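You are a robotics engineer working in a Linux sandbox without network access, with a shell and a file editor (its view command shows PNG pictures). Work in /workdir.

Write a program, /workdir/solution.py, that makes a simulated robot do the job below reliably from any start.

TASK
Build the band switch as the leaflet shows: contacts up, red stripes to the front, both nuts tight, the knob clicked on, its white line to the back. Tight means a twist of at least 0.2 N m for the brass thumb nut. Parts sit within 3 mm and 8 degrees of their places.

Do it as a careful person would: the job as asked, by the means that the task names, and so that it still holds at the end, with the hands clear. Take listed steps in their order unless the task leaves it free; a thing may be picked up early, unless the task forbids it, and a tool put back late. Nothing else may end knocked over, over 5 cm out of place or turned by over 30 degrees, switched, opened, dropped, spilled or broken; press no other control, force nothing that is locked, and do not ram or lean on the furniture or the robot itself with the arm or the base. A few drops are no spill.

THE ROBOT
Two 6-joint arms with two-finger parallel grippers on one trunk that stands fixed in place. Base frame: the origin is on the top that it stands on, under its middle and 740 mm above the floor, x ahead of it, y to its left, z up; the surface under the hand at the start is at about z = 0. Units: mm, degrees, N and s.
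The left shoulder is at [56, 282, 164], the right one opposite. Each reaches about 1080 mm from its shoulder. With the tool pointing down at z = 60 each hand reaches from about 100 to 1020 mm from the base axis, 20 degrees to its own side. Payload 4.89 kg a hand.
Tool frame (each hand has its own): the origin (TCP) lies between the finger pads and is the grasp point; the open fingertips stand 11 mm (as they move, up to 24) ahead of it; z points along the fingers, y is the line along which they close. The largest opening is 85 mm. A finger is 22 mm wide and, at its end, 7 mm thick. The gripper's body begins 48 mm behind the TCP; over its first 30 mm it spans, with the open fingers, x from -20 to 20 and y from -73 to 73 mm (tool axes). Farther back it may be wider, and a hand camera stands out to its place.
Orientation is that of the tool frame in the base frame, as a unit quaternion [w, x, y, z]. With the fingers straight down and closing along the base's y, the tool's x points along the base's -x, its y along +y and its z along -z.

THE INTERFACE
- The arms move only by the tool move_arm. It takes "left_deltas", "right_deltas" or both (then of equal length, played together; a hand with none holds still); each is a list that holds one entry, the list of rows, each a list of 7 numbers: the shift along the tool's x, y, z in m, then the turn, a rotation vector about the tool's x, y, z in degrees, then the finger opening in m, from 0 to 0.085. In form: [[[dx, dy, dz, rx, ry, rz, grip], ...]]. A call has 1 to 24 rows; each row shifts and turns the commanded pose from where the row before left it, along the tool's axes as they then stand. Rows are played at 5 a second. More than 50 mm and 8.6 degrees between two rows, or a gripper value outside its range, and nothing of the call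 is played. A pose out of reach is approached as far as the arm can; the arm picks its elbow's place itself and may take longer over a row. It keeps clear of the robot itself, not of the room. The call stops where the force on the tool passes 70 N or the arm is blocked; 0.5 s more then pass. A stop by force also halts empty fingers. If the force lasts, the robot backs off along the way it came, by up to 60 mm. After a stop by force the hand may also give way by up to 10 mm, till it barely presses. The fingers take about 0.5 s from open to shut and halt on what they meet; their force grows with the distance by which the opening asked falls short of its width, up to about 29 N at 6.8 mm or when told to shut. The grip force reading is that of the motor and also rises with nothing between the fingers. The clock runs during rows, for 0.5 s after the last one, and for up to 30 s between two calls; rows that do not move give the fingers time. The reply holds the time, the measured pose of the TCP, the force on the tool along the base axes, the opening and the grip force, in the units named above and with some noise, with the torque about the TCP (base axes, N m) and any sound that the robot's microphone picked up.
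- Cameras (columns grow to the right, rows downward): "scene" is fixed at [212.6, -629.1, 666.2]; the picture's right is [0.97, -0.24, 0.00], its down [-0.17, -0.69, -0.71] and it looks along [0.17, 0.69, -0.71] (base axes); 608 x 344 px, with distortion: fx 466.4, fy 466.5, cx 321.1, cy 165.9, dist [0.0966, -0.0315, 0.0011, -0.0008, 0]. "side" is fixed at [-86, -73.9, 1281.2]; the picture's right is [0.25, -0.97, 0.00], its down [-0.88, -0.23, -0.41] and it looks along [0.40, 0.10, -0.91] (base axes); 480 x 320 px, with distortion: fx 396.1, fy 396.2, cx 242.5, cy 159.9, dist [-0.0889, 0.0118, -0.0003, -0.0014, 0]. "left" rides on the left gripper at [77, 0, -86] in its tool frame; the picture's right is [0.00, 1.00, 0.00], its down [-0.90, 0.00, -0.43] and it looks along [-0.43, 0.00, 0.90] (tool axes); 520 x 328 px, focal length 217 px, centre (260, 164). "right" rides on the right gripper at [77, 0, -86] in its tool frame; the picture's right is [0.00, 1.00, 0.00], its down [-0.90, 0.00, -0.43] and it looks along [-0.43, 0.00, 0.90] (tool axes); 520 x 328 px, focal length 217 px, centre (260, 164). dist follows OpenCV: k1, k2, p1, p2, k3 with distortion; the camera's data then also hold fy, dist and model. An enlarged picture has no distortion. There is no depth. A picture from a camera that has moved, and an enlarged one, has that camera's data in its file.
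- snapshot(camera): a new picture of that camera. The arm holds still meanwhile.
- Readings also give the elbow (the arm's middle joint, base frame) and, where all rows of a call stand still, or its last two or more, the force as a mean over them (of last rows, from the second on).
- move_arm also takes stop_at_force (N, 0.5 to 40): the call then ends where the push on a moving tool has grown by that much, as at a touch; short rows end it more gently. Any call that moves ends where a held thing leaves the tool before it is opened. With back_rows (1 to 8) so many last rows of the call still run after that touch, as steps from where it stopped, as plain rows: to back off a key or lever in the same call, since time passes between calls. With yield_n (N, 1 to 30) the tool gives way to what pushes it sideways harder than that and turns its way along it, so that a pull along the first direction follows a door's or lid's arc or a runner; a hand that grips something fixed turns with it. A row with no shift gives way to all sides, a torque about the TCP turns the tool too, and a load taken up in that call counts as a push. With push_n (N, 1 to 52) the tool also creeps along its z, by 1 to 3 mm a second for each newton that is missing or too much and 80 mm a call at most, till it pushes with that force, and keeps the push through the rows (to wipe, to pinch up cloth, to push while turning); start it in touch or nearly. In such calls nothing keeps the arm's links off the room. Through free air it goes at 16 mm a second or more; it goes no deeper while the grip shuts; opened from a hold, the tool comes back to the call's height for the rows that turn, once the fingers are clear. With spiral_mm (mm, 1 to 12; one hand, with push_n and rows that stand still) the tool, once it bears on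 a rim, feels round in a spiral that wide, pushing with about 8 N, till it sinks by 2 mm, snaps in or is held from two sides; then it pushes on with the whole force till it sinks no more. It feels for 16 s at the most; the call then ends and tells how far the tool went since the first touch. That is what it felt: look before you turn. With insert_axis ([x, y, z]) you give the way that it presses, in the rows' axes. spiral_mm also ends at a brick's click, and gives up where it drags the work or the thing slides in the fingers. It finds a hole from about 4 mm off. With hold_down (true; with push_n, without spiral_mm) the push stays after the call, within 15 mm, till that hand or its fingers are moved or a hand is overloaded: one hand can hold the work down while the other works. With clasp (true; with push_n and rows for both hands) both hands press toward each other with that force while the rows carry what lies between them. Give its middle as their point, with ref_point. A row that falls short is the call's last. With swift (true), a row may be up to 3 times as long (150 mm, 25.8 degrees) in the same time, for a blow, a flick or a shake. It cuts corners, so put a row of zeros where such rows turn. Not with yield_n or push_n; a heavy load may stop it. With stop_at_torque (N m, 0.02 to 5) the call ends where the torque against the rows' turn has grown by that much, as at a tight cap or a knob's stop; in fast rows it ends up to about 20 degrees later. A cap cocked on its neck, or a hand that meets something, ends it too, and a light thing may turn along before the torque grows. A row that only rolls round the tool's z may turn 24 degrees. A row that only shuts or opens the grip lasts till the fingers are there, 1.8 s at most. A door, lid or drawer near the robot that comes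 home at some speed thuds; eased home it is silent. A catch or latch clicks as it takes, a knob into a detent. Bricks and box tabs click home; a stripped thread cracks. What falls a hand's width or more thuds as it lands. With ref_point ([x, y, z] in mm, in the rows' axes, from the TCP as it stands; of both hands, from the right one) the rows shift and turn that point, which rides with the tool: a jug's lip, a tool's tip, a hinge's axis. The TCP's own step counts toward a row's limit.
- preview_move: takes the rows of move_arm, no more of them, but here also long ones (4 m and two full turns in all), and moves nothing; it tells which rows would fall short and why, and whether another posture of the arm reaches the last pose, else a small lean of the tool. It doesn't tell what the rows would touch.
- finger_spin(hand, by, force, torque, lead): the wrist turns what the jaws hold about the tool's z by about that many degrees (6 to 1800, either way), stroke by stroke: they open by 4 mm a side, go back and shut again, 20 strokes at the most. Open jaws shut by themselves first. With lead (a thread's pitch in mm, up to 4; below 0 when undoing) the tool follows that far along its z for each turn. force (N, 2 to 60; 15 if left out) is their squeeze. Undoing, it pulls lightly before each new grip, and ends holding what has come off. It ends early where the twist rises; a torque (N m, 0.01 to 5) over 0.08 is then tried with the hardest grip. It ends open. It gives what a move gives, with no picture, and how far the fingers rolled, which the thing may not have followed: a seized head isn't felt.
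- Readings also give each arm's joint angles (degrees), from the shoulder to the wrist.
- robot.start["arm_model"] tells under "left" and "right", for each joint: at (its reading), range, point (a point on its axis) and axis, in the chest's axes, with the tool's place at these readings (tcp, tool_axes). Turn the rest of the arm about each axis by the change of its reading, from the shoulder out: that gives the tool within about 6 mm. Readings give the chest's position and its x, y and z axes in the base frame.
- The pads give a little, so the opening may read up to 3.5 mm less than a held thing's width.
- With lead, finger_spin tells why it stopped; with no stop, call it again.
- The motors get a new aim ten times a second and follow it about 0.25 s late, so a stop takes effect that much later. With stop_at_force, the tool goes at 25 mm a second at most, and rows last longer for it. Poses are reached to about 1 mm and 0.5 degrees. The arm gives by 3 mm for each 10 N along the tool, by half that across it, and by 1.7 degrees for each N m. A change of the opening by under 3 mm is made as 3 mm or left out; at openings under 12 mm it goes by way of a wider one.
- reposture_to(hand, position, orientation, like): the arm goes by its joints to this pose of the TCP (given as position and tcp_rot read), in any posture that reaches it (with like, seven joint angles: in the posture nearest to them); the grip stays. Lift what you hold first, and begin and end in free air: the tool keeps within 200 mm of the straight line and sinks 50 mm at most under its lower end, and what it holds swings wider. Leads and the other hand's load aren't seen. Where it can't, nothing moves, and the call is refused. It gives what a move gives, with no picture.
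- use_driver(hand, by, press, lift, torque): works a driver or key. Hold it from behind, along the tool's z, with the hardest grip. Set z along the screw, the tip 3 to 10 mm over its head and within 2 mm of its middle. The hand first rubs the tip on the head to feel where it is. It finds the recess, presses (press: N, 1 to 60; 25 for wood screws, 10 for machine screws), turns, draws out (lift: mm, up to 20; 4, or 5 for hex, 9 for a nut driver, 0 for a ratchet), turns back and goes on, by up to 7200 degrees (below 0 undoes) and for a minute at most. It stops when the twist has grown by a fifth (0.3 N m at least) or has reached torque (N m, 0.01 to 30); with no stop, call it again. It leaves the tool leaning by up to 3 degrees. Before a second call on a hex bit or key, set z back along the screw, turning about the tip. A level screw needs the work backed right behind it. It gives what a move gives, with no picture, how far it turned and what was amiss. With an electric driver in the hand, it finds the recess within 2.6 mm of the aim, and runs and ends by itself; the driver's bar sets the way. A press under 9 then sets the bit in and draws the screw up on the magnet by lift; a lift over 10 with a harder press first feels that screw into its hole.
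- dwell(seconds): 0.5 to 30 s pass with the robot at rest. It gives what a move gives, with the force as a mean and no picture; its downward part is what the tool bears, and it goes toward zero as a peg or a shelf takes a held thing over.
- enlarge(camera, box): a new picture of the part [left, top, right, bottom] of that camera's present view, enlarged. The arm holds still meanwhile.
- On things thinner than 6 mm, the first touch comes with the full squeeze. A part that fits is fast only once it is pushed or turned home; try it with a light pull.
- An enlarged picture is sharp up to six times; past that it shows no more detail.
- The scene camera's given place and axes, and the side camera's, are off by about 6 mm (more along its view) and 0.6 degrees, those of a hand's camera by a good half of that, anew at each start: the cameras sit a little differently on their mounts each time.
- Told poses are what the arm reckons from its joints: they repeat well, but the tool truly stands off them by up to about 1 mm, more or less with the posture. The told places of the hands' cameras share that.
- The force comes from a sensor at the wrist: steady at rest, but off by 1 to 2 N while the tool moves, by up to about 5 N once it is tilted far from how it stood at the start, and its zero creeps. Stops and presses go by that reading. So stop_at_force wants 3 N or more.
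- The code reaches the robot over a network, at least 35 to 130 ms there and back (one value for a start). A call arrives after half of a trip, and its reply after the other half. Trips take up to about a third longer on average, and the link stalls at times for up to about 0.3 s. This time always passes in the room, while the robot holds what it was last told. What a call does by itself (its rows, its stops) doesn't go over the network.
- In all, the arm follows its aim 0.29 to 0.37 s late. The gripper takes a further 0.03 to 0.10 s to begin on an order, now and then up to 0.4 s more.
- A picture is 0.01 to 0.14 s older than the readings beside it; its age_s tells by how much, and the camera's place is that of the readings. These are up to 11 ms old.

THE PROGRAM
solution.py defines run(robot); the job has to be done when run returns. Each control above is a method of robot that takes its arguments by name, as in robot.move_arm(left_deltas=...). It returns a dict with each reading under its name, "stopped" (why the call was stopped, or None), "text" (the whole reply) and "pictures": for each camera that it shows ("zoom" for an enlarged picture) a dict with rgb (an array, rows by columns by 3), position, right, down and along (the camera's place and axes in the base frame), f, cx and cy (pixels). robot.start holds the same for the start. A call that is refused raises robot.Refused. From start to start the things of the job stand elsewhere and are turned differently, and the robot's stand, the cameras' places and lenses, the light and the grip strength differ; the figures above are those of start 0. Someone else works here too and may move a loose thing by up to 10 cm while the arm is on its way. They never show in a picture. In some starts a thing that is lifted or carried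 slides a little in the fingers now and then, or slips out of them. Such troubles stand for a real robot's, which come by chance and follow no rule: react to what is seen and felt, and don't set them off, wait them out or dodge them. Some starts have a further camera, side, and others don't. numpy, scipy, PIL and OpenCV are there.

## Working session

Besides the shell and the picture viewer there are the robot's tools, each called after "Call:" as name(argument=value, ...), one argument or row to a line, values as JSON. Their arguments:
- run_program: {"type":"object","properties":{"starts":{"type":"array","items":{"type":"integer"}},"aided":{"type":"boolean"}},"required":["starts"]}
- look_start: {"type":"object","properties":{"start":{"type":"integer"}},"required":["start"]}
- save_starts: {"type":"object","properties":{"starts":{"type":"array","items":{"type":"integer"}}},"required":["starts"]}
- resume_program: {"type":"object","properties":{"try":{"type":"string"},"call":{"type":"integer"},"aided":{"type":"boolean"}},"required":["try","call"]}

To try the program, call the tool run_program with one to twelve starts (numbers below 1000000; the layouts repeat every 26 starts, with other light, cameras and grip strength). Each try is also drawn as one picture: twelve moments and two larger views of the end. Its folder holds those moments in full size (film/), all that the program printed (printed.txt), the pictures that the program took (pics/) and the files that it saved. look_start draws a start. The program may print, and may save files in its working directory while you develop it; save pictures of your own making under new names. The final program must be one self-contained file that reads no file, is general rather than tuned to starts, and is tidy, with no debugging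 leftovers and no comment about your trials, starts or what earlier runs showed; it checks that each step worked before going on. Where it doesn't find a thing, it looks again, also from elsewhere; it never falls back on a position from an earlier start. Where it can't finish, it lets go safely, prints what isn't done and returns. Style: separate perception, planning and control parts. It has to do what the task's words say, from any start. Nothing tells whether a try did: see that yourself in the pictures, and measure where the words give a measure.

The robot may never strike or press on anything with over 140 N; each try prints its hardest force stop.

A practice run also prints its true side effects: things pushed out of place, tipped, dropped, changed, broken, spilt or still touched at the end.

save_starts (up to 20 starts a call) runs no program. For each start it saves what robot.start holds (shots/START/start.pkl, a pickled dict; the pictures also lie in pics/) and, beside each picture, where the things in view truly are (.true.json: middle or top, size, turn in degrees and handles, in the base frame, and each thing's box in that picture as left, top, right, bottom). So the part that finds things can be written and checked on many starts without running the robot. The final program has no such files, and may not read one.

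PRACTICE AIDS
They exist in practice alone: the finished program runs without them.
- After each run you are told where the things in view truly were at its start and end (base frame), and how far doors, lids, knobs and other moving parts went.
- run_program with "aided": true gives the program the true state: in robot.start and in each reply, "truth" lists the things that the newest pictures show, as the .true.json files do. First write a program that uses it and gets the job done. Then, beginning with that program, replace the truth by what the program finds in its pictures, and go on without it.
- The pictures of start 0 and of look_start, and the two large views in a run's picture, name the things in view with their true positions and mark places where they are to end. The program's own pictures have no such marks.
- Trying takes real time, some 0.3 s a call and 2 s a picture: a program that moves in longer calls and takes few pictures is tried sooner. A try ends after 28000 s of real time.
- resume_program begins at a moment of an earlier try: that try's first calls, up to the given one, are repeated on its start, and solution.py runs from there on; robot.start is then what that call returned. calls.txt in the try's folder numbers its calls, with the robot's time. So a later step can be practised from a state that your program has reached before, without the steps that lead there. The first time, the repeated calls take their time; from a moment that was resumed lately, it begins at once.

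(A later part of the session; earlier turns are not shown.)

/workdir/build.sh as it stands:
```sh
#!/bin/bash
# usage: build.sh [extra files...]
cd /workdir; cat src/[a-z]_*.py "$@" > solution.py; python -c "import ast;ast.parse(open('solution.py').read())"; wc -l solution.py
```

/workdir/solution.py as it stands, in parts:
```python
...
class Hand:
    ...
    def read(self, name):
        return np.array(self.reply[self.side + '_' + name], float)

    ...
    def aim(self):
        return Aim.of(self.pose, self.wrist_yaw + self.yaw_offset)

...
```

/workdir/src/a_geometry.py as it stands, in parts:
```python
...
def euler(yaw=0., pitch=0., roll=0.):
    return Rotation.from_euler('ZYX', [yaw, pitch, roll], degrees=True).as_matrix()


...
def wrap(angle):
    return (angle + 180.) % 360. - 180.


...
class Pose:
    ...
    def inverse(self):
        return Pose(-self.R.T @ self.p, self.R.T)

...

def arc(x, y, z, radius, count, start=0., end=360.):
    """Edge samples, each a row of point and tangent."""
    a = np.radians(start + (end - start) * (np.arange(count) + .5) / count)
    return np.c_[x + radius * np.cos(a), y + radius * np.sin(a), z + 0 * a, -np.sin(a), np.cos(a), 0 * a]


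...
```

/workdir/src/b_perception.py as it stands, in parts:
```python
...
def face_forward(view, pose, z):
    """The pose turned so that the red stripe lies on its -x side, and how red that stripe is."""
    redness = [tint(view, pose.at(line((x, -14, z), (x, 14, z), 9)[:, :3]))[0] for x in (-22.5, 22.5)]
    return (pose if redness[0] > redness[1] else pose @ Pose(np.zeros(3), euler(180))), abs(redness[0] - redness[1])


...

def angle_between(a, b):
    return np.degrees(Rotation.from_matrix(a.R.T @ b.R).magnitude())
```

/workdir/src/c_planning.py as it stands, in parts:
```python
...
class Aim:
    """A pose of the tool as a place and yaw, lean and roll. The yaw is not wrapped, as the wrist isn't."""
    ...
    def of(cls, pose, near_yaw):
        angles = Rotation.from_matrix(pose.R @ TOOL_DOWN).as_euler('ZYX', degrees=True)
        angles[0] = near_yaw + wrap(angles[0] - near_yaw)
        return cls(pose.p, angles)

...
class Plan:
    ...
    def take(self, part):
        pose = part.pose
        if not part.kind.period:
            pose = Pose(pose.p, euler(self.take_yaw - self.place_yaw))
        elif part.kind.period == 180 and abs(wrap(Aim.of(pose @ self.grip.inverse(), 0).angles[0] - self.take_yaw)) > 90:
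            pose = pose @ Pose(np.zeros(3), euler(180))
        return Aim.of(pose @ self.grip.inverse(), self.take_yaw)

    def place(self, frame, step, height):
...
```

```bash
cd /workdir; cat src/d_control.py
```

```text
# ======================================================================================= control

LEAST_TORQUE, FULL_TORQUE = .24, .36
THREAD_PITCH = .8


class Trouble(Exception):
    """A step did not go as planned."""


class Hand:
    """One arm with its gripper and its camera."""

    def __init__(self, robot, side):
        self.robot, self.side, self.reply = robot, side, robot.start
        self.opening, self.mount, self.mat, self.frame, self.survey_views = 85., CAMERA_MOUNT, None, None, []
        self.joint_signs = np.round(vec(*robot.start['arm_model'][side]['axis'])[[0, -1], 2])
        self.yaw_offset = Aim.of(self.pose, 0).angles[0] - self.wrist_yaw

    def read(self, name):
        return np.array(self.reply[self.side + '_' + name], float)

    @property
    def pose(self):
        return Pose(self.read('position'), Rotation.from_quat(np.roll(self.read('tcp_rot'), -1)).as_matrix())

    @property
    def wrist_yaw(self):
        return self.read('joint angles')[[0, -1]] @ self.joint_signs

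    @property
    def aim(self):
        return Aim.of(self.pose, self.wrist_yaw + self.yaw_offset)

    @property
    def gap(self):
        return float(self.read('finger_gap'))

    def play(self, rows, **options):
        """Plays rows and tells why they were stopped, if they were."""
        for i in range(0, len(rows), 24):
            self.reply = self.robot.move_arm(**{self.side + '_deltas': [rows[i:i + 24]]}, **options)
            if self.reply['stopped']:
                break
        return self.reply['stopped']

    def still(self, count=1):
        return [[0.] * 6 + [self.opening / 1000]] * count

    def move(self, *aims, step=40., turn=8.):
        """A move through free air that has to arrive."""
        stopped = self.play(rows_through([self.aim, *aims], self.opening, step, turn) + self.still())
        if stopped or norm(self.pose.p - aims[-1].p) > 8:
            raise Trouble('the %s hand did not arrive (%s)' % (self.side, stopped or 'out of reach'))

    def settle(self, aim, within=.3):
        for _ in range(3):
            self.move(aim)
            if norm(self.pose.p - aim.p) < within:
                break

    def travel(self, goal, height=TRAVEL_HEIGHT):
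        self.move(*route(self.aim, goal, height))

    def shift(self, by, step=10., **options):
        """Shifts the tool in the base frame, and tells why it was stopped, if it was."""
        aim = self.aim
        return self.play(rows_through([aim, Aim(aim.p + by, aim.angles)], self.opening, step, 8.), **options)

    def rub(self, centre):
        """Circles about centre under a light push, so that a part that has caught on a rim drops in."""
        angles = self.aim.angles
        self.shift((centre - self.pose.p) * (1, 1, 0))
        self.play(rows_through([self.aim, *rubbing_aims(Aim(centre, angles))], self.opening, 10., 8.), stop_at_force=9)

    def twist(self, by, torque):
        """Turns a nut on, and tells whether the twist rose to the torque."""
        self.reply = self.robot.finger_spin(hand=self.side, by=by, force=15, torque=torque, lead=THREAD_PITCH)
        return 'torque' in (self.reply['stopped'] or '')

    def set_opening(self, opening):
        self.opening = opening
        self.play(self.still())

    def reaches(self, *aims):
        rows = rows_through([self.aim, *aims], self.opening, 400., 60.)
        return len(rows) <= 24 and 'short' not in self.robot.preview_move(**{self.side + '_deltas': [rows]})['text']

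    def can_travel(self, *goals):
        return self.reaches(*(aim for a, b in zip((self.aim, *goals), goals) for aim in route(a, b, TRAVEL_HEIGHT)))

    def pixels(self, points):
        """Where the whole picture of the camera shows these points."""
        lens = self.robot.start['pictures'][self.side]
        d = (self.pose @ self.mount).inverse().at(points)
        return d[:, :2] / np.maximum(d[:, 2:], 1.) * lens['f'] + (lens['cx'], lens['cy'])

    def enlarged(self, middle, width):
        size = vec(*self.robot.start['pictures'][self.side]['rgb'].shape[1::-1])
        half = size / 2 * np.clip(width / size[0], 1 / 6, 1)
        middle = np.clip(middle, half, size - half)
        box_ = [int(round(v)) for v in (*(middle - half), *(middle + half))]
        return self.robot.enlarge(camera=self.side, box=box_)['pictures']['zoom']

    def look(self, point, radius):
        """An enlarged view that holds a ball of this radius about point."""
        middle, rim = self.pixels([point, point + radius * (self.pose @ self.mount).R[:, 0]])
        return View(self.enlarged(middle, 3.2 * norm(rim - middle)), self.pose.p, self.mount, self.mat)

    def panorama(self, middle, half):
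        """A sharp view of a part of the table, joined from enlarged pictures that leave the fingers out."""
        columns = self.pixels([(middle[0], middle[1] + y, 0) for y in (-half[1], half[1])])[:, 0]
        left, right = np.clip(np.sort(columns), 0, 520)
        tiles = [self.enlarged((u, v), 174) for v in (55, 150)
                 for u in np.linspace(left + 87, right - 87, int(np.ceil((right - left) / 170)))]
        view = View(stitch(tiles), self.pose.p, self.mount)
        self.mat = view.mat
        return view


class Builder:
    """Works through the leaflet."""

    def __init__(self, robot):
        self.robot = robot
        self.hands = {side: Hand(robot, side) for side in ('right', 'left')}
        self.todo, self.loose, self.failed_grasps = list(LEAFLET), [], []
        self.active, self.frame, self.held, self.taken_from = None, None, None, None

    # ------------------------------------------------------------------------------- looking about

    def use(self, side):
        """The hand of this side, once the other is out of its way."""
        if self.active and self.active.side != side:
            self.park(self.active)
        self.active = self.hands[side]
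        return self.active

    @staticmethod
    def park(hand):
        start, goal = hand.aim.at_least(TRAVEL_HEIGHT), Aim(vec(*PARKS[hand.side]), np.zeros(3))
        hand.move(start, start.at_least(230), goal)

    def get_ready(self):
        """Parks the hands, finds the frame and calibrates each hand's camera on it."""
        for hand in self.hands.values():
            hand.travel(Aim(vec(*PARKS[hand.side]), np.zeros(3)), 340)
        for side, middle in SURVEYS:
            hand = self.use(side)
            hand.move(survey_aims(middle)[side == 'right'])
            self.frame = find_frame([hand.panorama(middle, SURVEY_AREA)], middle, SURVEY_AREA)
            if self.frame:
                break
        else:
            raise Trouble('the frame was not found')
        for side in ('right', 'left'):
            self.calibrate(self.use(side))

    def calibrate(self, hand):
        views = []
        for height in (0, 30):
            for aim in calibration_aims(self.frame):
                if hand.reaches(aim.raised(height)):
                    hand.move(aim.raised(height))
                    hand.play(hand.still())
                    views.append(hand.look(self.frame.p + 30 * UP, 75))
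            result = calibrate(views, self.frame)
            if result:
                hand.mount, hand.frame = result
                self.frame = hand.frame
                return
        raise Trouble("the %s hand's camera could not be calibrated" % hand.side)

    def survey(self, side, middle, with_fallen=True):
        """Looks at an area from two places and brings the list of loose parts up to date."""
        hand, views = self.use(side), []
        for aim in sorted(survey_aims(middle), key=lambda aim: norm(aim.p - hand.pose.p)):
            if hand.can_travel(aim):
                hand.travel(aim)
                views.append(hand.panorama(middle, SURVEY_AREA))
        if views:
            kinds = {step.kind for step in self.todo}
            kinds |= {FALLEN[kind] for kind in kinds if with_fallen and kind in FALLEN}
            hand.survey_views, seen = views, find_parts(views, kinds, middle, SURVEY_AREA, self.frame)
            self.loose = seen + [old for old in self.loose
                                 if np.any(abs(old.pose.p[:2] - middle) > vec(*SURVEY_AREA) - 50)
                                 and not any(new.covers(old.pose.p, 3) for new in seen)]

    def parts_of(self, kind):
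        """The loose parts of a kind; if none is known, it looks for them."""
        surveys = iter(SURVEYS[1::-1] + SURVEYS[2:] if kind.flat else SURVEYS)
        while not any(kind in (part.kind, part.kind.upright) for part in self.loose):
            survey = next(surveys, None)
            if not survey:
                raise Trouble('no %s was found' % kind.name)
            self.survey(*survey)
        return [part for part in self.loose if kind in (part.kind, part.kind.upright)]

    def sight_posts(self, hand, plan, step):
        """Looks at the posts from where the part will be set in, which takes out the arm's own errors."""
        aim = plan.place(hand.frame, step, CARRY_HEIGHT + 6)
        hand.travel(aim, aim.p[2])
        view = hand.look(hand.frame.at((0, step.y / 2, ROD_TOP)), 60)
        frame = track_frame(view, hand.frame, covered=step.seat > 78)
        if not frame:
            raise Trouble('the posts are not where they were')
        hand.frame = frame

    @staticmethod
    def sees_in_place(hand, step, height):
        """Checks that the step's part sits at this height, if need be from several sides."""
        target = hand.frame.at((0, step.y, height + step.kind.height))
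        for aim in checking_aims(target, 90 * np.sign(hand.aim.angles[0])):
            if hand.can_travel(aim):
                hand.travel(aim)
                if sits_at(hand.look(target, step.kind.length / 2 + 12), hand.frame, step, height):
                    return True
        return False

    # ---------------------------------------------------------------------------- taking and placing

    def choose(self, step):
        """A part for this step and a plan for it that the arm can carry out."""
        options = [(plan, part) for part in self.parts_of(step.kind)
                   for plan in plans_for(part, step, self.frame, [p for p in self.loose if p is not part],
                                         self.failed_grasps)]
        for plan, part in sorted(options, key=lambda option: option[0].cost):
            hand = self.use(plan.side)
            place = [] if part.kind.upright else [plan.place(hand.frame, step, release_height(step))]
            if hand.can_travel(plan.take(part), *place):
                return plan, part
        raise Trouble('the %s is out of reach' % step.kind.name)

    def take(self, hand, plan, part):
        kind = part.kind
        hand.opening = plan.opening
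        hand.travel(plan.take(part).raised(25 + kind.height))
        seen = look_closely(hand.look(part.pose.p + kind.height * UP, kind.length / 2 + 12), part)
        self.loose.remove(part)
        aim = plan.take(seen or part)
        self.failed_grasps.append(aim.pose)
        if not seen:
            raise Trouble('the %s is no longer where it was' % kind.name)
        hand.settle(aim.raised(kind.height + 12), .5)
        if hand.shift(aim.p - hand.pose.p, 4., stop_at_force=6) and hand.pose.p[2] > aim.p[2] + 3:
            raise Trouble('something is in the way of the fingers at the %s' % kind.name)
        hand.set_opening(0)
        self.check_hold(hand, kind)
        self.failed_grasps.pop()
        self.held, self.taken_from = kind, hand.aim
        hand.shift(14 * UP, 4.)
        self.check_hold(hand, kind)

    @staticmethod
    def check_hold(hand, kind):
        if not kind.width - 4 < hand.gap < kind.width + 3:
            raise Trouble('the %s is not in the fingers' % kind.name)

    def put_down(self, hand, lean):
        """Lowers the held part onto a bare spot of the mat, or back to where it was taken."""
        aims = set_down_aims(hand.survey_views, self.taken_from.p[:2], lean, self.frame, self.loose)
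        aims = islice(aims, 0 if self.held.flat else 30)
        hand.travel(next(filter(hand.can_travel, aims), self.taken_from.raised(20)))
        hand.shift(-33 * UP, 1.5, stop_at_force=4)
        self.held = None

    def let_go(self):
        """Puts down what the hand holds and draws the hand up."""
        hand = self.active
        if self.held and hand.gap > 5:
            self.put_down(hand, self.taken_from.angles[1])
        self.held = None
        if hand.opening < 5 < hand.gap:
            hand.set_opening(min(hand.gap + 12, 85))
        hand.move(hand.aim.at_least(TRAVEL_HEIGHT))

    def line_up(self, hand, plan, step):
        """Brings the held part over its post, going by how it now sits in the fingers."""
        kind = step.kind
        for _ in range(3):
            self.check_hold(hand, kind)
            view = hand.look((hand.pose @ plan.grip).at(kind.height * UP), kind.length / 2 + 8)
            grip, quality = held_pose(view, kind, plan.grip)
            if quality < .4:
                raise Trouble('the %s was not made out in the fingers' % kind.name)
            moved = norm(grip.p - plan.grip.p) > 2.5 or angle_between(grip, plan.grip) > 4
            plan.grip = grip
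            hand.settle(plan.place(hand.frame, step, step.post_top + (8 if moved else 3)))
            if not moved:
                return

    @staticmethod
    def height_of(hand, plan):
        return (hand.pose @ plan.grip).p[2] - hand.frame.p[2]

    def lower(self, hand, plan, step, leeway):
        """Slides the held part down its post, and rubs it past the tip and the thread's end. False if it is stuck."""
        goal, entered = release_height(step), step.post_top - 2.2
        for count in range(9):
            hand.shift((goal - 1.5 - self.height_of(hand, plan)) * UP, 2., stop_at_force=6)
            self.check_hold(hand, step.kind)
            height = self.height_of(hand, plan)
            if height < min(goal + leeway + count, entered):
                return True
            if height > entered:
                centre = plan.place(hand.frame, step, height).p + euler(137.5 * count) @ vec(1.3 * (count > 0), 0, 0)
            else:
                centre = hand.pose.p
            hand.rub(centre)
        return False

    def set_in(self, hand, plan, step):
        planned = plan.grip
        hand.travel(plan.place(hand.frame, step, step.post_top + 10), plan.place(hand.frame, step, CARRY_HEIGHT).p[2])
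        for _ in range(2):
            self.line_up(hand, plan, step)
            if self.lower(hand, plan, step, 2.2 + norm(plan.grip.p - planned.p)):
                self.held = None
                hand.set_opening(plan.opening)
                return
            hand.shift((step.post_top + 10 - self.height_of(hand, plan)) * UP, 4.)
        raise Trouble('the %s does not go on' % step)

    def recover(self, step):
        """Frees the hand and looks over its surroundings. True if the part fell onto its place."""
        hand = self.active
        fell_over_frame = hand.gap < 5 and norm((hand.pose.p - self.frame.p)[:2]) < 70
        self.let_go()
        if fell_over_frame and self.sees_in_place(hand, step, step.rest):
            return True
        self.survey(*min(SURVEYS[:2], key=lambda survey: norm(hand.pose.p[:2] - survey[1])))
        return False

    def bring(self, step):
        """Gets the step's part onto its post, in as many goes as it takes. A fallen one is stood up first."""
        self.failed_grasps = []
        for go in range(8):
            try:
                if go and self.recover(step):
                    return
                plan, part = self.choose(step)
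                hand = self.use(plan.side)
                if part.kind.upright:
                    self.take(hand, plan, part)
                    self.put_down(hand, -LEAN if plan.lean else 0)
                else:
                    self.sight_posts(hand, plan, step)
                    self.take(hand, plan, part)
                    self.set_in(hand, plan, step)
                    return
            except Trouble as trouble:
                print('Looking again: %s.' % trouble)
        raise Trouble('the %s could not be set in' % step)

    # ----------------------------------------------------------------------------------- fastening

    def tighten(self, hand, step):
        """Runs a nut down its thread, and tells whether it got tight. A last twist goes as far as the grip holds."""
        hand.opening = NUT.width + 12
        aim = Aim(hand.frame.at((0, step.y, step.rest + 3 + fingertip(NUT.width))), vec(90 * np.sign(step.y), 0, 0))
        hand.travel(aim.raised(14))
        hand.settle(aim.raised(14))
        hand.shift(aim.p - hand.pose.p, 3., stop_at_force=6)
        tight = any(hand.twist(1800, LEAST_TORQUE) for _ in range(3))
        if tight:
            hand.twist(24, FULL_TORQUE)
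        hand.shift(45 * UP)
        return tight

    @staticmethod
    def press_home(hand, step):
        """Presses the knob down with the shut fingertips, and tells whether it clicked."""
        top = hand.frame.at((0, 0, step.seat + KNOB.height + fingertip(0)))
        aim = Aim(top, vec(90 * np.sign(hand.aim.angles[0]), 0, 0))
        hand.opening = 0
        hand.travel(aim.raised(7))
        for force in (25, 35):
            hand.shift(-21 * UP, 1., stop_at_force=force)
            clicked = 'snap' in str(hand.reply.get('heard'))
            hand.move(aim.raised(7))
            if clicked:
                break
        hand.opening = KNOB.width + 16
        return clicked

    def fasten(self, hand, step):
        action, fast = self.tighten if step.kind is NUT else self.press_home, False
        for _ in range(3):
            fast = action(hand, step) or fast
            if fast and self.sees_in_place(hand, step, step.seat):
                return
        raise Trouble('the %s is not fast' % step)

    # --------------------------------------------------------------------------------- the whole job

    def do(self, step):
        self.bring(step)
        if not self.sees_in_place(self.active, step, step.rest):
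            raise Trouble('the %s does not sit right' % step)
        if step.rest > step.seat:
            self.fasten(self.active, step)

    def build(self):
        self.get_ready()
        for side, middle in SURVEYS[1::-1]:
            self.survey(side, middle, with_fallen=False)
        while self.todo:
            self.do(self.todo[0])
            self.todo.pop(0)


def run(robot):
    builder = Builder(robot)
    try:
        builder.build()
        print('The band switch is built.')
    except (Trouble, robot.Refused) as trouble:
        print('Stopped: %s. Not done: %s.' % (trouble, ', '.join(map(str, builder.todo))))
    try:
        if builder.active:
            builder.let_go()
            builder.park(builder.active)
    except (Trouble, robot.Refused) as trouble:
        print('The hand is not parked: %s.' % trouble)
```

```bash
cd /workdir; awk 'length>120{print FILENAME": "FNR": "length}' src/*.py; ./build.sh; python -m pyflakes solution.py 2>&1 | head; python - <<'E'
import re,ast
s=open('solution.py').read()
t=ast.parse(s)
names=set()
for n in ast.walk(t):
    if isinstance(n,(ast.FunctionDef,ast.ClassDef)): names.add(n.name)
    if isinstance(n,ast.Assign):
        for x in n.targets:
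            for y in ast.walk(x):
                if isinstance(y,ast.Name) and y.id.isupper(): names.add(y.id)
                if isinstance(y,ast.Attribute): names.add(y.attr)
for n in sorted(names):
    c=len(re.findall(r'\b'+n+r'\b',s))
    if c<2: print(n,c)
E
grep -h finger_spin runs/031_*/trace.txt | cut -c1-260 | head -40; grep -il crack runs/031_*/trace.txt
```

```text
src/c_planning.py: 136: 121
1200 solution.py
python3.13: No module named pyflakes
__matmul__ 1
__post_init__ 1
__str__ 1
run 1
[296 516]     finger_spin right {'hand': 'right', 'by': 1800, 'force': 15, 'torque': 0.24, 'lead': 0.8} p [299.1, 9.9, 110.0] F [0.6, 0.3, -0.1] T [-0.05, 0.08, 0.01] gap 36.0 0.0    920.0
[297 576]     finger_spin right {'hand': 'right', 'by': 1800, 'force': 15, 'torque': 0.24, 'lead': 0.8} p [300.3, 10.0, 107.5] F [0.5, 1.1, 0.4] T [-0.17, 0.05, 0.02] gap 35.7 0.1    900.0
[298 618]     finger_spin right {'hand': 'right', 'by': 1800, 'force': 15, 'torque': 0.24, 'lead': 0.8} p [300.2, 9.9, 107.1] F [0.1, 0.4, -0.5] T [-0.08, 0.0, 0.02] gap 36.0 0.0 STOP the twist at the wrist rose to the torque asked for  362.0
[299 631]     finger_spin right {'hand': 'right', 'by': 24, 'force': 15, 'torque': 0.36, 'lead': 0.8} p [299.2, 10.2, 107.3] F [0.6, 0.6, 0.2] T [-0.08, 0.08, 0.01] gap 36.0 0.0 STOP the twist at the wrist rose to the torque asked for  5.0
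[330 730]     finger_spin right {'hand': 'right', 'by': 1800, 'force': 15, 'torque': 0.24, 'lead': 0.8} p [300.2, 90.8, 110.4] F [0.1, 0.3, -0.4] T [-0.06, 0.01, 0.02] gap 36.0 0.0    1090.0
[331 790]     finger_spin right {'hand': 'right', 'by': 1800, 'force': 15, 'torque': 0.24, 'lead': 0.8} p [299.3, 90.0, 108.1] F [0.3, 0.9, -0.4] T [-0.14, 0.02, 0.03] gap 35.7 0.1    900.0
[332 822]     finger_spin right {'hand': 'right', 'by': 1800, 'force': 15, 'torque': 0.24, 'lead': 0.8} p [299.7, 90.2, 107.3] F [0.2, 0.6, -0.1] T [-0.1, 0.01, 0.02] gap 36.0 0.0 STOP the twist at the wrist rose to the torque asked for  182.0
[333 834]     finger_spin right {'hand': 'right', 'by': 24, 'force': 15, 'torque': 0.36, 'lead': 0.8} p [300.8, 90.0, 107.4] F [0.0, 1.3, 0.1] T [-0.19, -0.01, 0.01] gap 36.0 0.0 STOP the twist at the wrist rose to the torque asked for  11.0
[305 526]     finger_spin right {'hand': 'right', 'by': 1800, 'force': 15, 'torque': 0.24, 'lead': 0.8} p [300.6, 10.1, 110.7] F [0.5, -0.1, 0.2] T [0.0, 0.07, -0.01] gap 36.0 0.0    920.0
[306 596]     finger_spin right {'hand': 'right', 'by': 1800, 'force': 15, 'torque': 0.24, 'lead': 0.8} p [299.7, 10.0, 107.7] F [-0.1, -0.5, 0.1] T [0.06, 0.01, -0.01] gap 35.6 0.0    1080.0
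[307 627]     finger_spin right {'hand': 'right', 'by': 1800, 'force': 15, 'torque': 0.24, 'lead': 0.8} p [300.0, 9.8, 107.1] F [0.4, -0.2, 0.4] T [0.02, 0.07, -0.01] gap 36.0 0.0 STOP the twist at the wrist rose to the torque asked for  203.0
[308 639]     finger_spin right {'hand': 'right', 'by': 24, 'force': 15, 'torque': 0.36, 'lead': 0.8} p [300.1, 10.1, 107.2] F [0.3, -0.1, 0.4] T [0.0, 0.04, -0.01] gap 36.0 0.2 STOP the twist at the wrist rose to the torque asked for  1.0
[339 740]     finger_spin right {'hand': 'right', 'by': 1800, 'force': 15, 'torque': 0.24, 'lead': 0.8} p [299.2, 89.6, 110.1] F [0.6, 0.0, 0.3] T [0.01, 0.11, -0.01] gap 35.6 0.0    1090.0
[340 809]     finger_spin right {'hand': 'right', 'by': 1800, 'force': 15, 'torque': 0.24, 'lead': 0.8} p [299.8, 91.2, 108.0] F [-0.2, 0.5, 0.0] T [-0.07, -0.04, -0.01] gap 36.0 0.0    1080.0
[341 829]     finger_spin right {'hand': 'right', 'by': 1800, 'force': 15, 'torque': 0.24, 'lead': 0.8} p [300.7, 90.8, 107.9] F [-0.1, 0.2, 0.1] T [-0.04, 0.01, 0.0] gap 35.6 0.0 STOP the twist at the wrist rose to the torque asked for  16.0
[342 841]     finger_spin right {'hand': 'right', 'by': 24, 'force': 15, 'torque': 0.36, 'lead': 0.8} p [300.8, 91.0, 108.1] F [0.4, -0.4, 0.2] T [0.06, 0.06, -0.01] gap 36.0 0.0 STOP the twist at the wrist rose to the torque asked for  7.0
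[291 509]     finger_spin right {'hand': 'right', 'by': 1800, 'force': 15, 'torque': 0.24, 'lead': 0.8} p [299.6, 9.6, 109.2] F [0.1, 0.0, -0.1] T [-0.03, 0.05, -0.03] gap 38.0 0.1    920.0
[292 569]     finger_spin right {'hand': 'right', 'by': 1800, 'force': 15, 'torque': 0.24, 'lead': 0.8} p [298.8, 9.5, 107.7] F [0.4, 0.4, 0.1] T [-0.07, 0.05, -0.02] gap 36.0 0.0    900.0
[293 613]     finger_spin right {'hand': 'right', 'by': 1800, 'force': 15, 'torque': 0.24, 'lead': 0.8} p [299.4, 10.0, 106.6] F [0.6, -0.1, -0.3] T [0.0, 0.07, 0.0] gap 36.0 0.1 STOP the twist at the wrist rose to the torque asked for  361.0
[294 626]     finger_spin right {'hand': 'right', 'by': 24, 'force': 15, 'torque': 0.36, 'lead': 0.8} p [299.5, 10.2, 106.8] F [0.0, 0.0, -0.1] T [0.0, -0.01, -0.02] gap 36.0 0.1 STOP the twist at the wrist rose to the torque asked for  10.0
[325 726]     finger_spin right {'hand': 'right', 'by': 1800, 'force': 15, 'torque': 0.24, 'lead': 0.8} p [299.1, 90.5, 111.3] F [0.0, -0.4, 0.3] T [0.06, 0.0, -0.03] gap 38.0 0.0    1090.0
[326 788]     finger_spin right {'hand': 'right', 'by': 1800, 'force': 15, 'torque': 0.24, 'lead': 0.8} p [299.3, 90.4, 108.4] F [0.4, -0.1, 0.9] T [0.01, 0.05, 0.0] gap 38.0 0.0    900.0
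[327 822]     finger_spin right {'hand': 'right', 'by': 1800, 'force': 15, 'torque': 0.24, 'lead': 0.8} p [299.5, 90.1, 107.7] F [0.5, 0.2, 0.2] T [0.0, 0.07, 0.0] gap 36.0 0.1 STOP the twist at the wrist rose to the torque asked for  201.0
[328 834]     finger_spin right {'hand': 'right', 'by': 24, 'force': 15, 'torque': 0.36, 'lead': 0.8} p [299.7, 89.8, 107.9] F [0.5, 0.2, -0.1] T [-0.01, 0.06, 0.0] gap 36.0 0.0 STOP the twist at the wrist rose to the torque asked for  10.0
[303 477]     finger_spin right {'hand': 'right', 'by': 1800, 'force': 15, 'torque': 0.24, 'lead': 0.8} p [299.3, 10.7, 109.8] F [-0.6, -0.2, -0.3] T [0.04, -0.1, -0.01] gap 38.4 0.1    920.0
[304 537]     finger_spin right {'hand': 'right', 'by': 1800, 'force': 15, 'torque': 0.24, 'lead': 0.8} p [300.0, 10.6, 107.4] F [-0.4, -0.2, -0.3] T [0.04, -0.06, -0.02] gap 38.1 0.0    900.0
[305 580]     finger_spin right {'hand': 'right', 'by': 1800, 'force': 15, 'torque': 0.24, 'lead': 0.8} p [300.0, 9.4, 105.9] F [-0.7, -0.1, -0.3] T [0.03, -0.11, 0.0] gap 38.4 0.1 STOP the twist at the wrist rose to the torque asked for  362.0
[306 586]     finger_spin right {'hand': 'right', 'by': 24, 'force': 15, 'torque': 0.36, 'lead': 0.8} p [299.1, 9.0, 106.5] F [-0.6, -0.2, -0.4] T [0.05, -0.09, -0.01] gap 38.4 0.1    24.0
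[336 683]     finger_spin right {'hand': 'right', 'by': 1800, 'force': 15, 'torque': 0.24, 'lead': 0.8} p [299.5, 90.0, 110.1] F [-0.3, -0.2, -0.4] T [0.05, -0.05, -0.01] gap 37.5 0.1    1090.0
[337 743]     finger_spin right {'hand': 'right', 'by': 1800, 'force': 15, 'torque': 0.24, 'lead': 0.8} p [300.5, 90.7, 108.2] F [-0.6, -0.5, -0.1] T [0.09, -0.09, -0.01] gap 37.2 0.0    900.0
[338 776]     finger_spin right {'hand': 'right', 'by': 1800, 'force': 15, 'torque': 0.24, 'lead': 0.8} p [300.4, 90.2, 107.8] F [-0.8, -0.4, -0.2] T [0.08, -0.12, -0.02] gap 36.0 0.2 STOP the twist at the wrist rose to the torque asked for  182.0
[339 788]     finger_spin right {'hand': 'right', 'by': 24, 'force': 15, 'torque': 0.36, 'lead': 0.8} p [300.4, 90.2, 107.8] F [-0.3, -0.8, -0.1] T [0.13, -0.04, -0.02] gap 36.0 0.2 STOP the twist at the wrist rose to the torque asked for  12.0
[286 502]     finger_spin right {'hand': 'right', 'by': 1800, 'force': 15, 'torque': 0.24, 'lead': 0.8} p [299.9, 9.8, 109.5] F [0.2, -0.3, 0.5] T [0.05, 0.02, 0.01] gap 37.7 0.1    920.0
[287 564]     finger_spin right {'hand': 'right', 'by': 1800, 'force': 15, 'torque': 0.24, 'lead': 0.8} p [300.1, 9.6, 107.7] F [0.5, -0.3, 0.5] T [0.03, 0.06, 0.0] gap 35.5 0.1    900.0
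[288 607]     finger_spin right {'hand': 'right', 'by': 1800, 'force': 15, 'torque': 0.24, 'lead': 0.8} p [299.5, 10.1, 107.4] F [0.6, 0.2, 0.4] T [-0.04, 0.08, 0.01] gap 35.5 0.0 STOP the twist at the wrist rose to the torque asked for  362.0
[289 619]     finger_spin right {'hand': 'right', 'by': 24, 'force': 15, 'torque': 0.36, 'lead': 0.8} p [298.6, 9.8, 107.4] F [0.2, -0.3, 0.7] T [0.04, 0.01, -0.01] gap 35.5 0.1 STOP the twist at the wrist rose to the torque asked for  6.0
[320 720]     finger_spin right {'hand': 'right', 'by': 1800, 'force': 15, 'torque': 0.24, 'lead': 0.8} p [299.4, 89.8, 109.3] F [0.0, 0.7, 0.7] T [-0.09, 0.0, 0.0] gap 35.5 0.1    1090.0
[321 780]     finger_spin right {'hand': 'right', 'by': 1800, 'force': 15, 'torque': 0.24, 'lead': 0.8} p [299.0, 89.5, 109.5] F [0.1, 0.0, 0.9] T [0.01, 0.01, 0.0] gap 35.5 0.1    900.0
[322 812]     finger_spin right {'hand': 'right', 'by': 1800, 'force': 15, 'torque': 0.24, 'lead': 0.8} p [300.0, 89.3, 108.8] F [0.3, -0.6, 0.6] T [0.09, 0.02, 0.01] gap 35.5 0.1 STOP the twist at the wrist rose to the torque asked for  181.0
[323 824]     finger_spin right {'hand': 'right', 'by': 24, 'force': 15, 'torque': 0.36, 'lead': 0.8} p [300.9, 89.5, 108.8] F [-0.1, 0.2, 0.8] T [-0.03, -0.02, -0.01] gap 35.5 0.0 STOP the twist at the wrist rose to the torque asked for  6.0
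```

```bash
cd /workdir; python - <<'E'
p='src/c_planning.py'
s=open(p).read()
old='''        elif part.kind.period == 180 and abs(wrap(Aim.of(pose @ self.grip.inverse(), 0).angles[0] - self.take_yaw)) > 90:
            pose = pose @ Pose(np.zeros(3), euler(180))
        return Aim.of(pose @ self.grip.inverse(), self.take_yaw)
'''
new='''        aim = Aim.of(pose @ self.grip.inverse(), self.take_yaw)
        if part.kind.period == 180 and abs(aim.angles[0] - self.take_yaw) > 90:
            return Aim.of(pose @ HALF_TURN @ self.grip.inverse(), self.take_yaw)
        return aim
'''
assert old in s
open(p,'w').write(s.replace(old,new))
p='src/b_perception.py'
s=open(p).read()
old="pose @ Pose(np.zeros(3), euler(180))), abs("
assert old in s
s=s.replace(old,"pose @ HALF_TURN), abs(")
old='''

def angle_between(a, b):
    return np.degrees(Rotation.from_matrix(a.R.T @ b.R).magnitude())
'''
assert old in s
s=s.replace(old,'')
open(p,'w').write(s)
p='src/a_geometry.py'
s=open(p).read()
old='''def arc(x, y, z, radius'''
new='''HALF_TURN = Pose(np.zeros(3), euler(180))


def angle_between(a, b):
    return np.degrees(Rotation.from_matrix(a.R.T @ b.R).magnitude())


def arc(x, y, z, radius'''
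s=s.replace(old,new,1)
open(p,'w').write(s)
E
./build.sh; grep -n -B3 -A2 '^# =====' solution.py; awk 'length>120' solution.py; python -c "import solution"; cp solution.py solution_v1.py
```

```text
1204 solution.py
11-from scipy.optimize import least_squares
12-from scipy.spatial.transform import Rotation
13-
14:# ======================================================================================== shapes
15-
16-UP = np.array([0., 0., 1.])
--
215-           Step(BROWN_WAFER, 0, 53), *on_both_rods(LONG_SPACER, 58), Step(DIAL, 0, 78),
216-           *on_both_rods(NUT, 81, 85.6), Step(KNOB, 0, 87, 88.6)]
217-
218:# ==================================================================================== perception
219-
220-CAMERA_MOUNT = Pose(vec(77, 0, -86), np.array([[0, -.9026, -.4305], [1, 0, 0], [0, -.4305, .9026]]))
--
585-            and abs(local.yaw) < 7 and (kind is not KNOB or has_colour(view, kind, pose)))
586-
587-
588:# ====================================================================================== planning
589-
590-LEAN = 35.
--
778-                if clearance(aim.pose.at(points), boxes) > 12:
779-                    yield aim.raised(25)
780-
781:# ======================================================================================= control
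782-
783-LEAST_TORQUE, FULL_TORQUE = .24, .36
```

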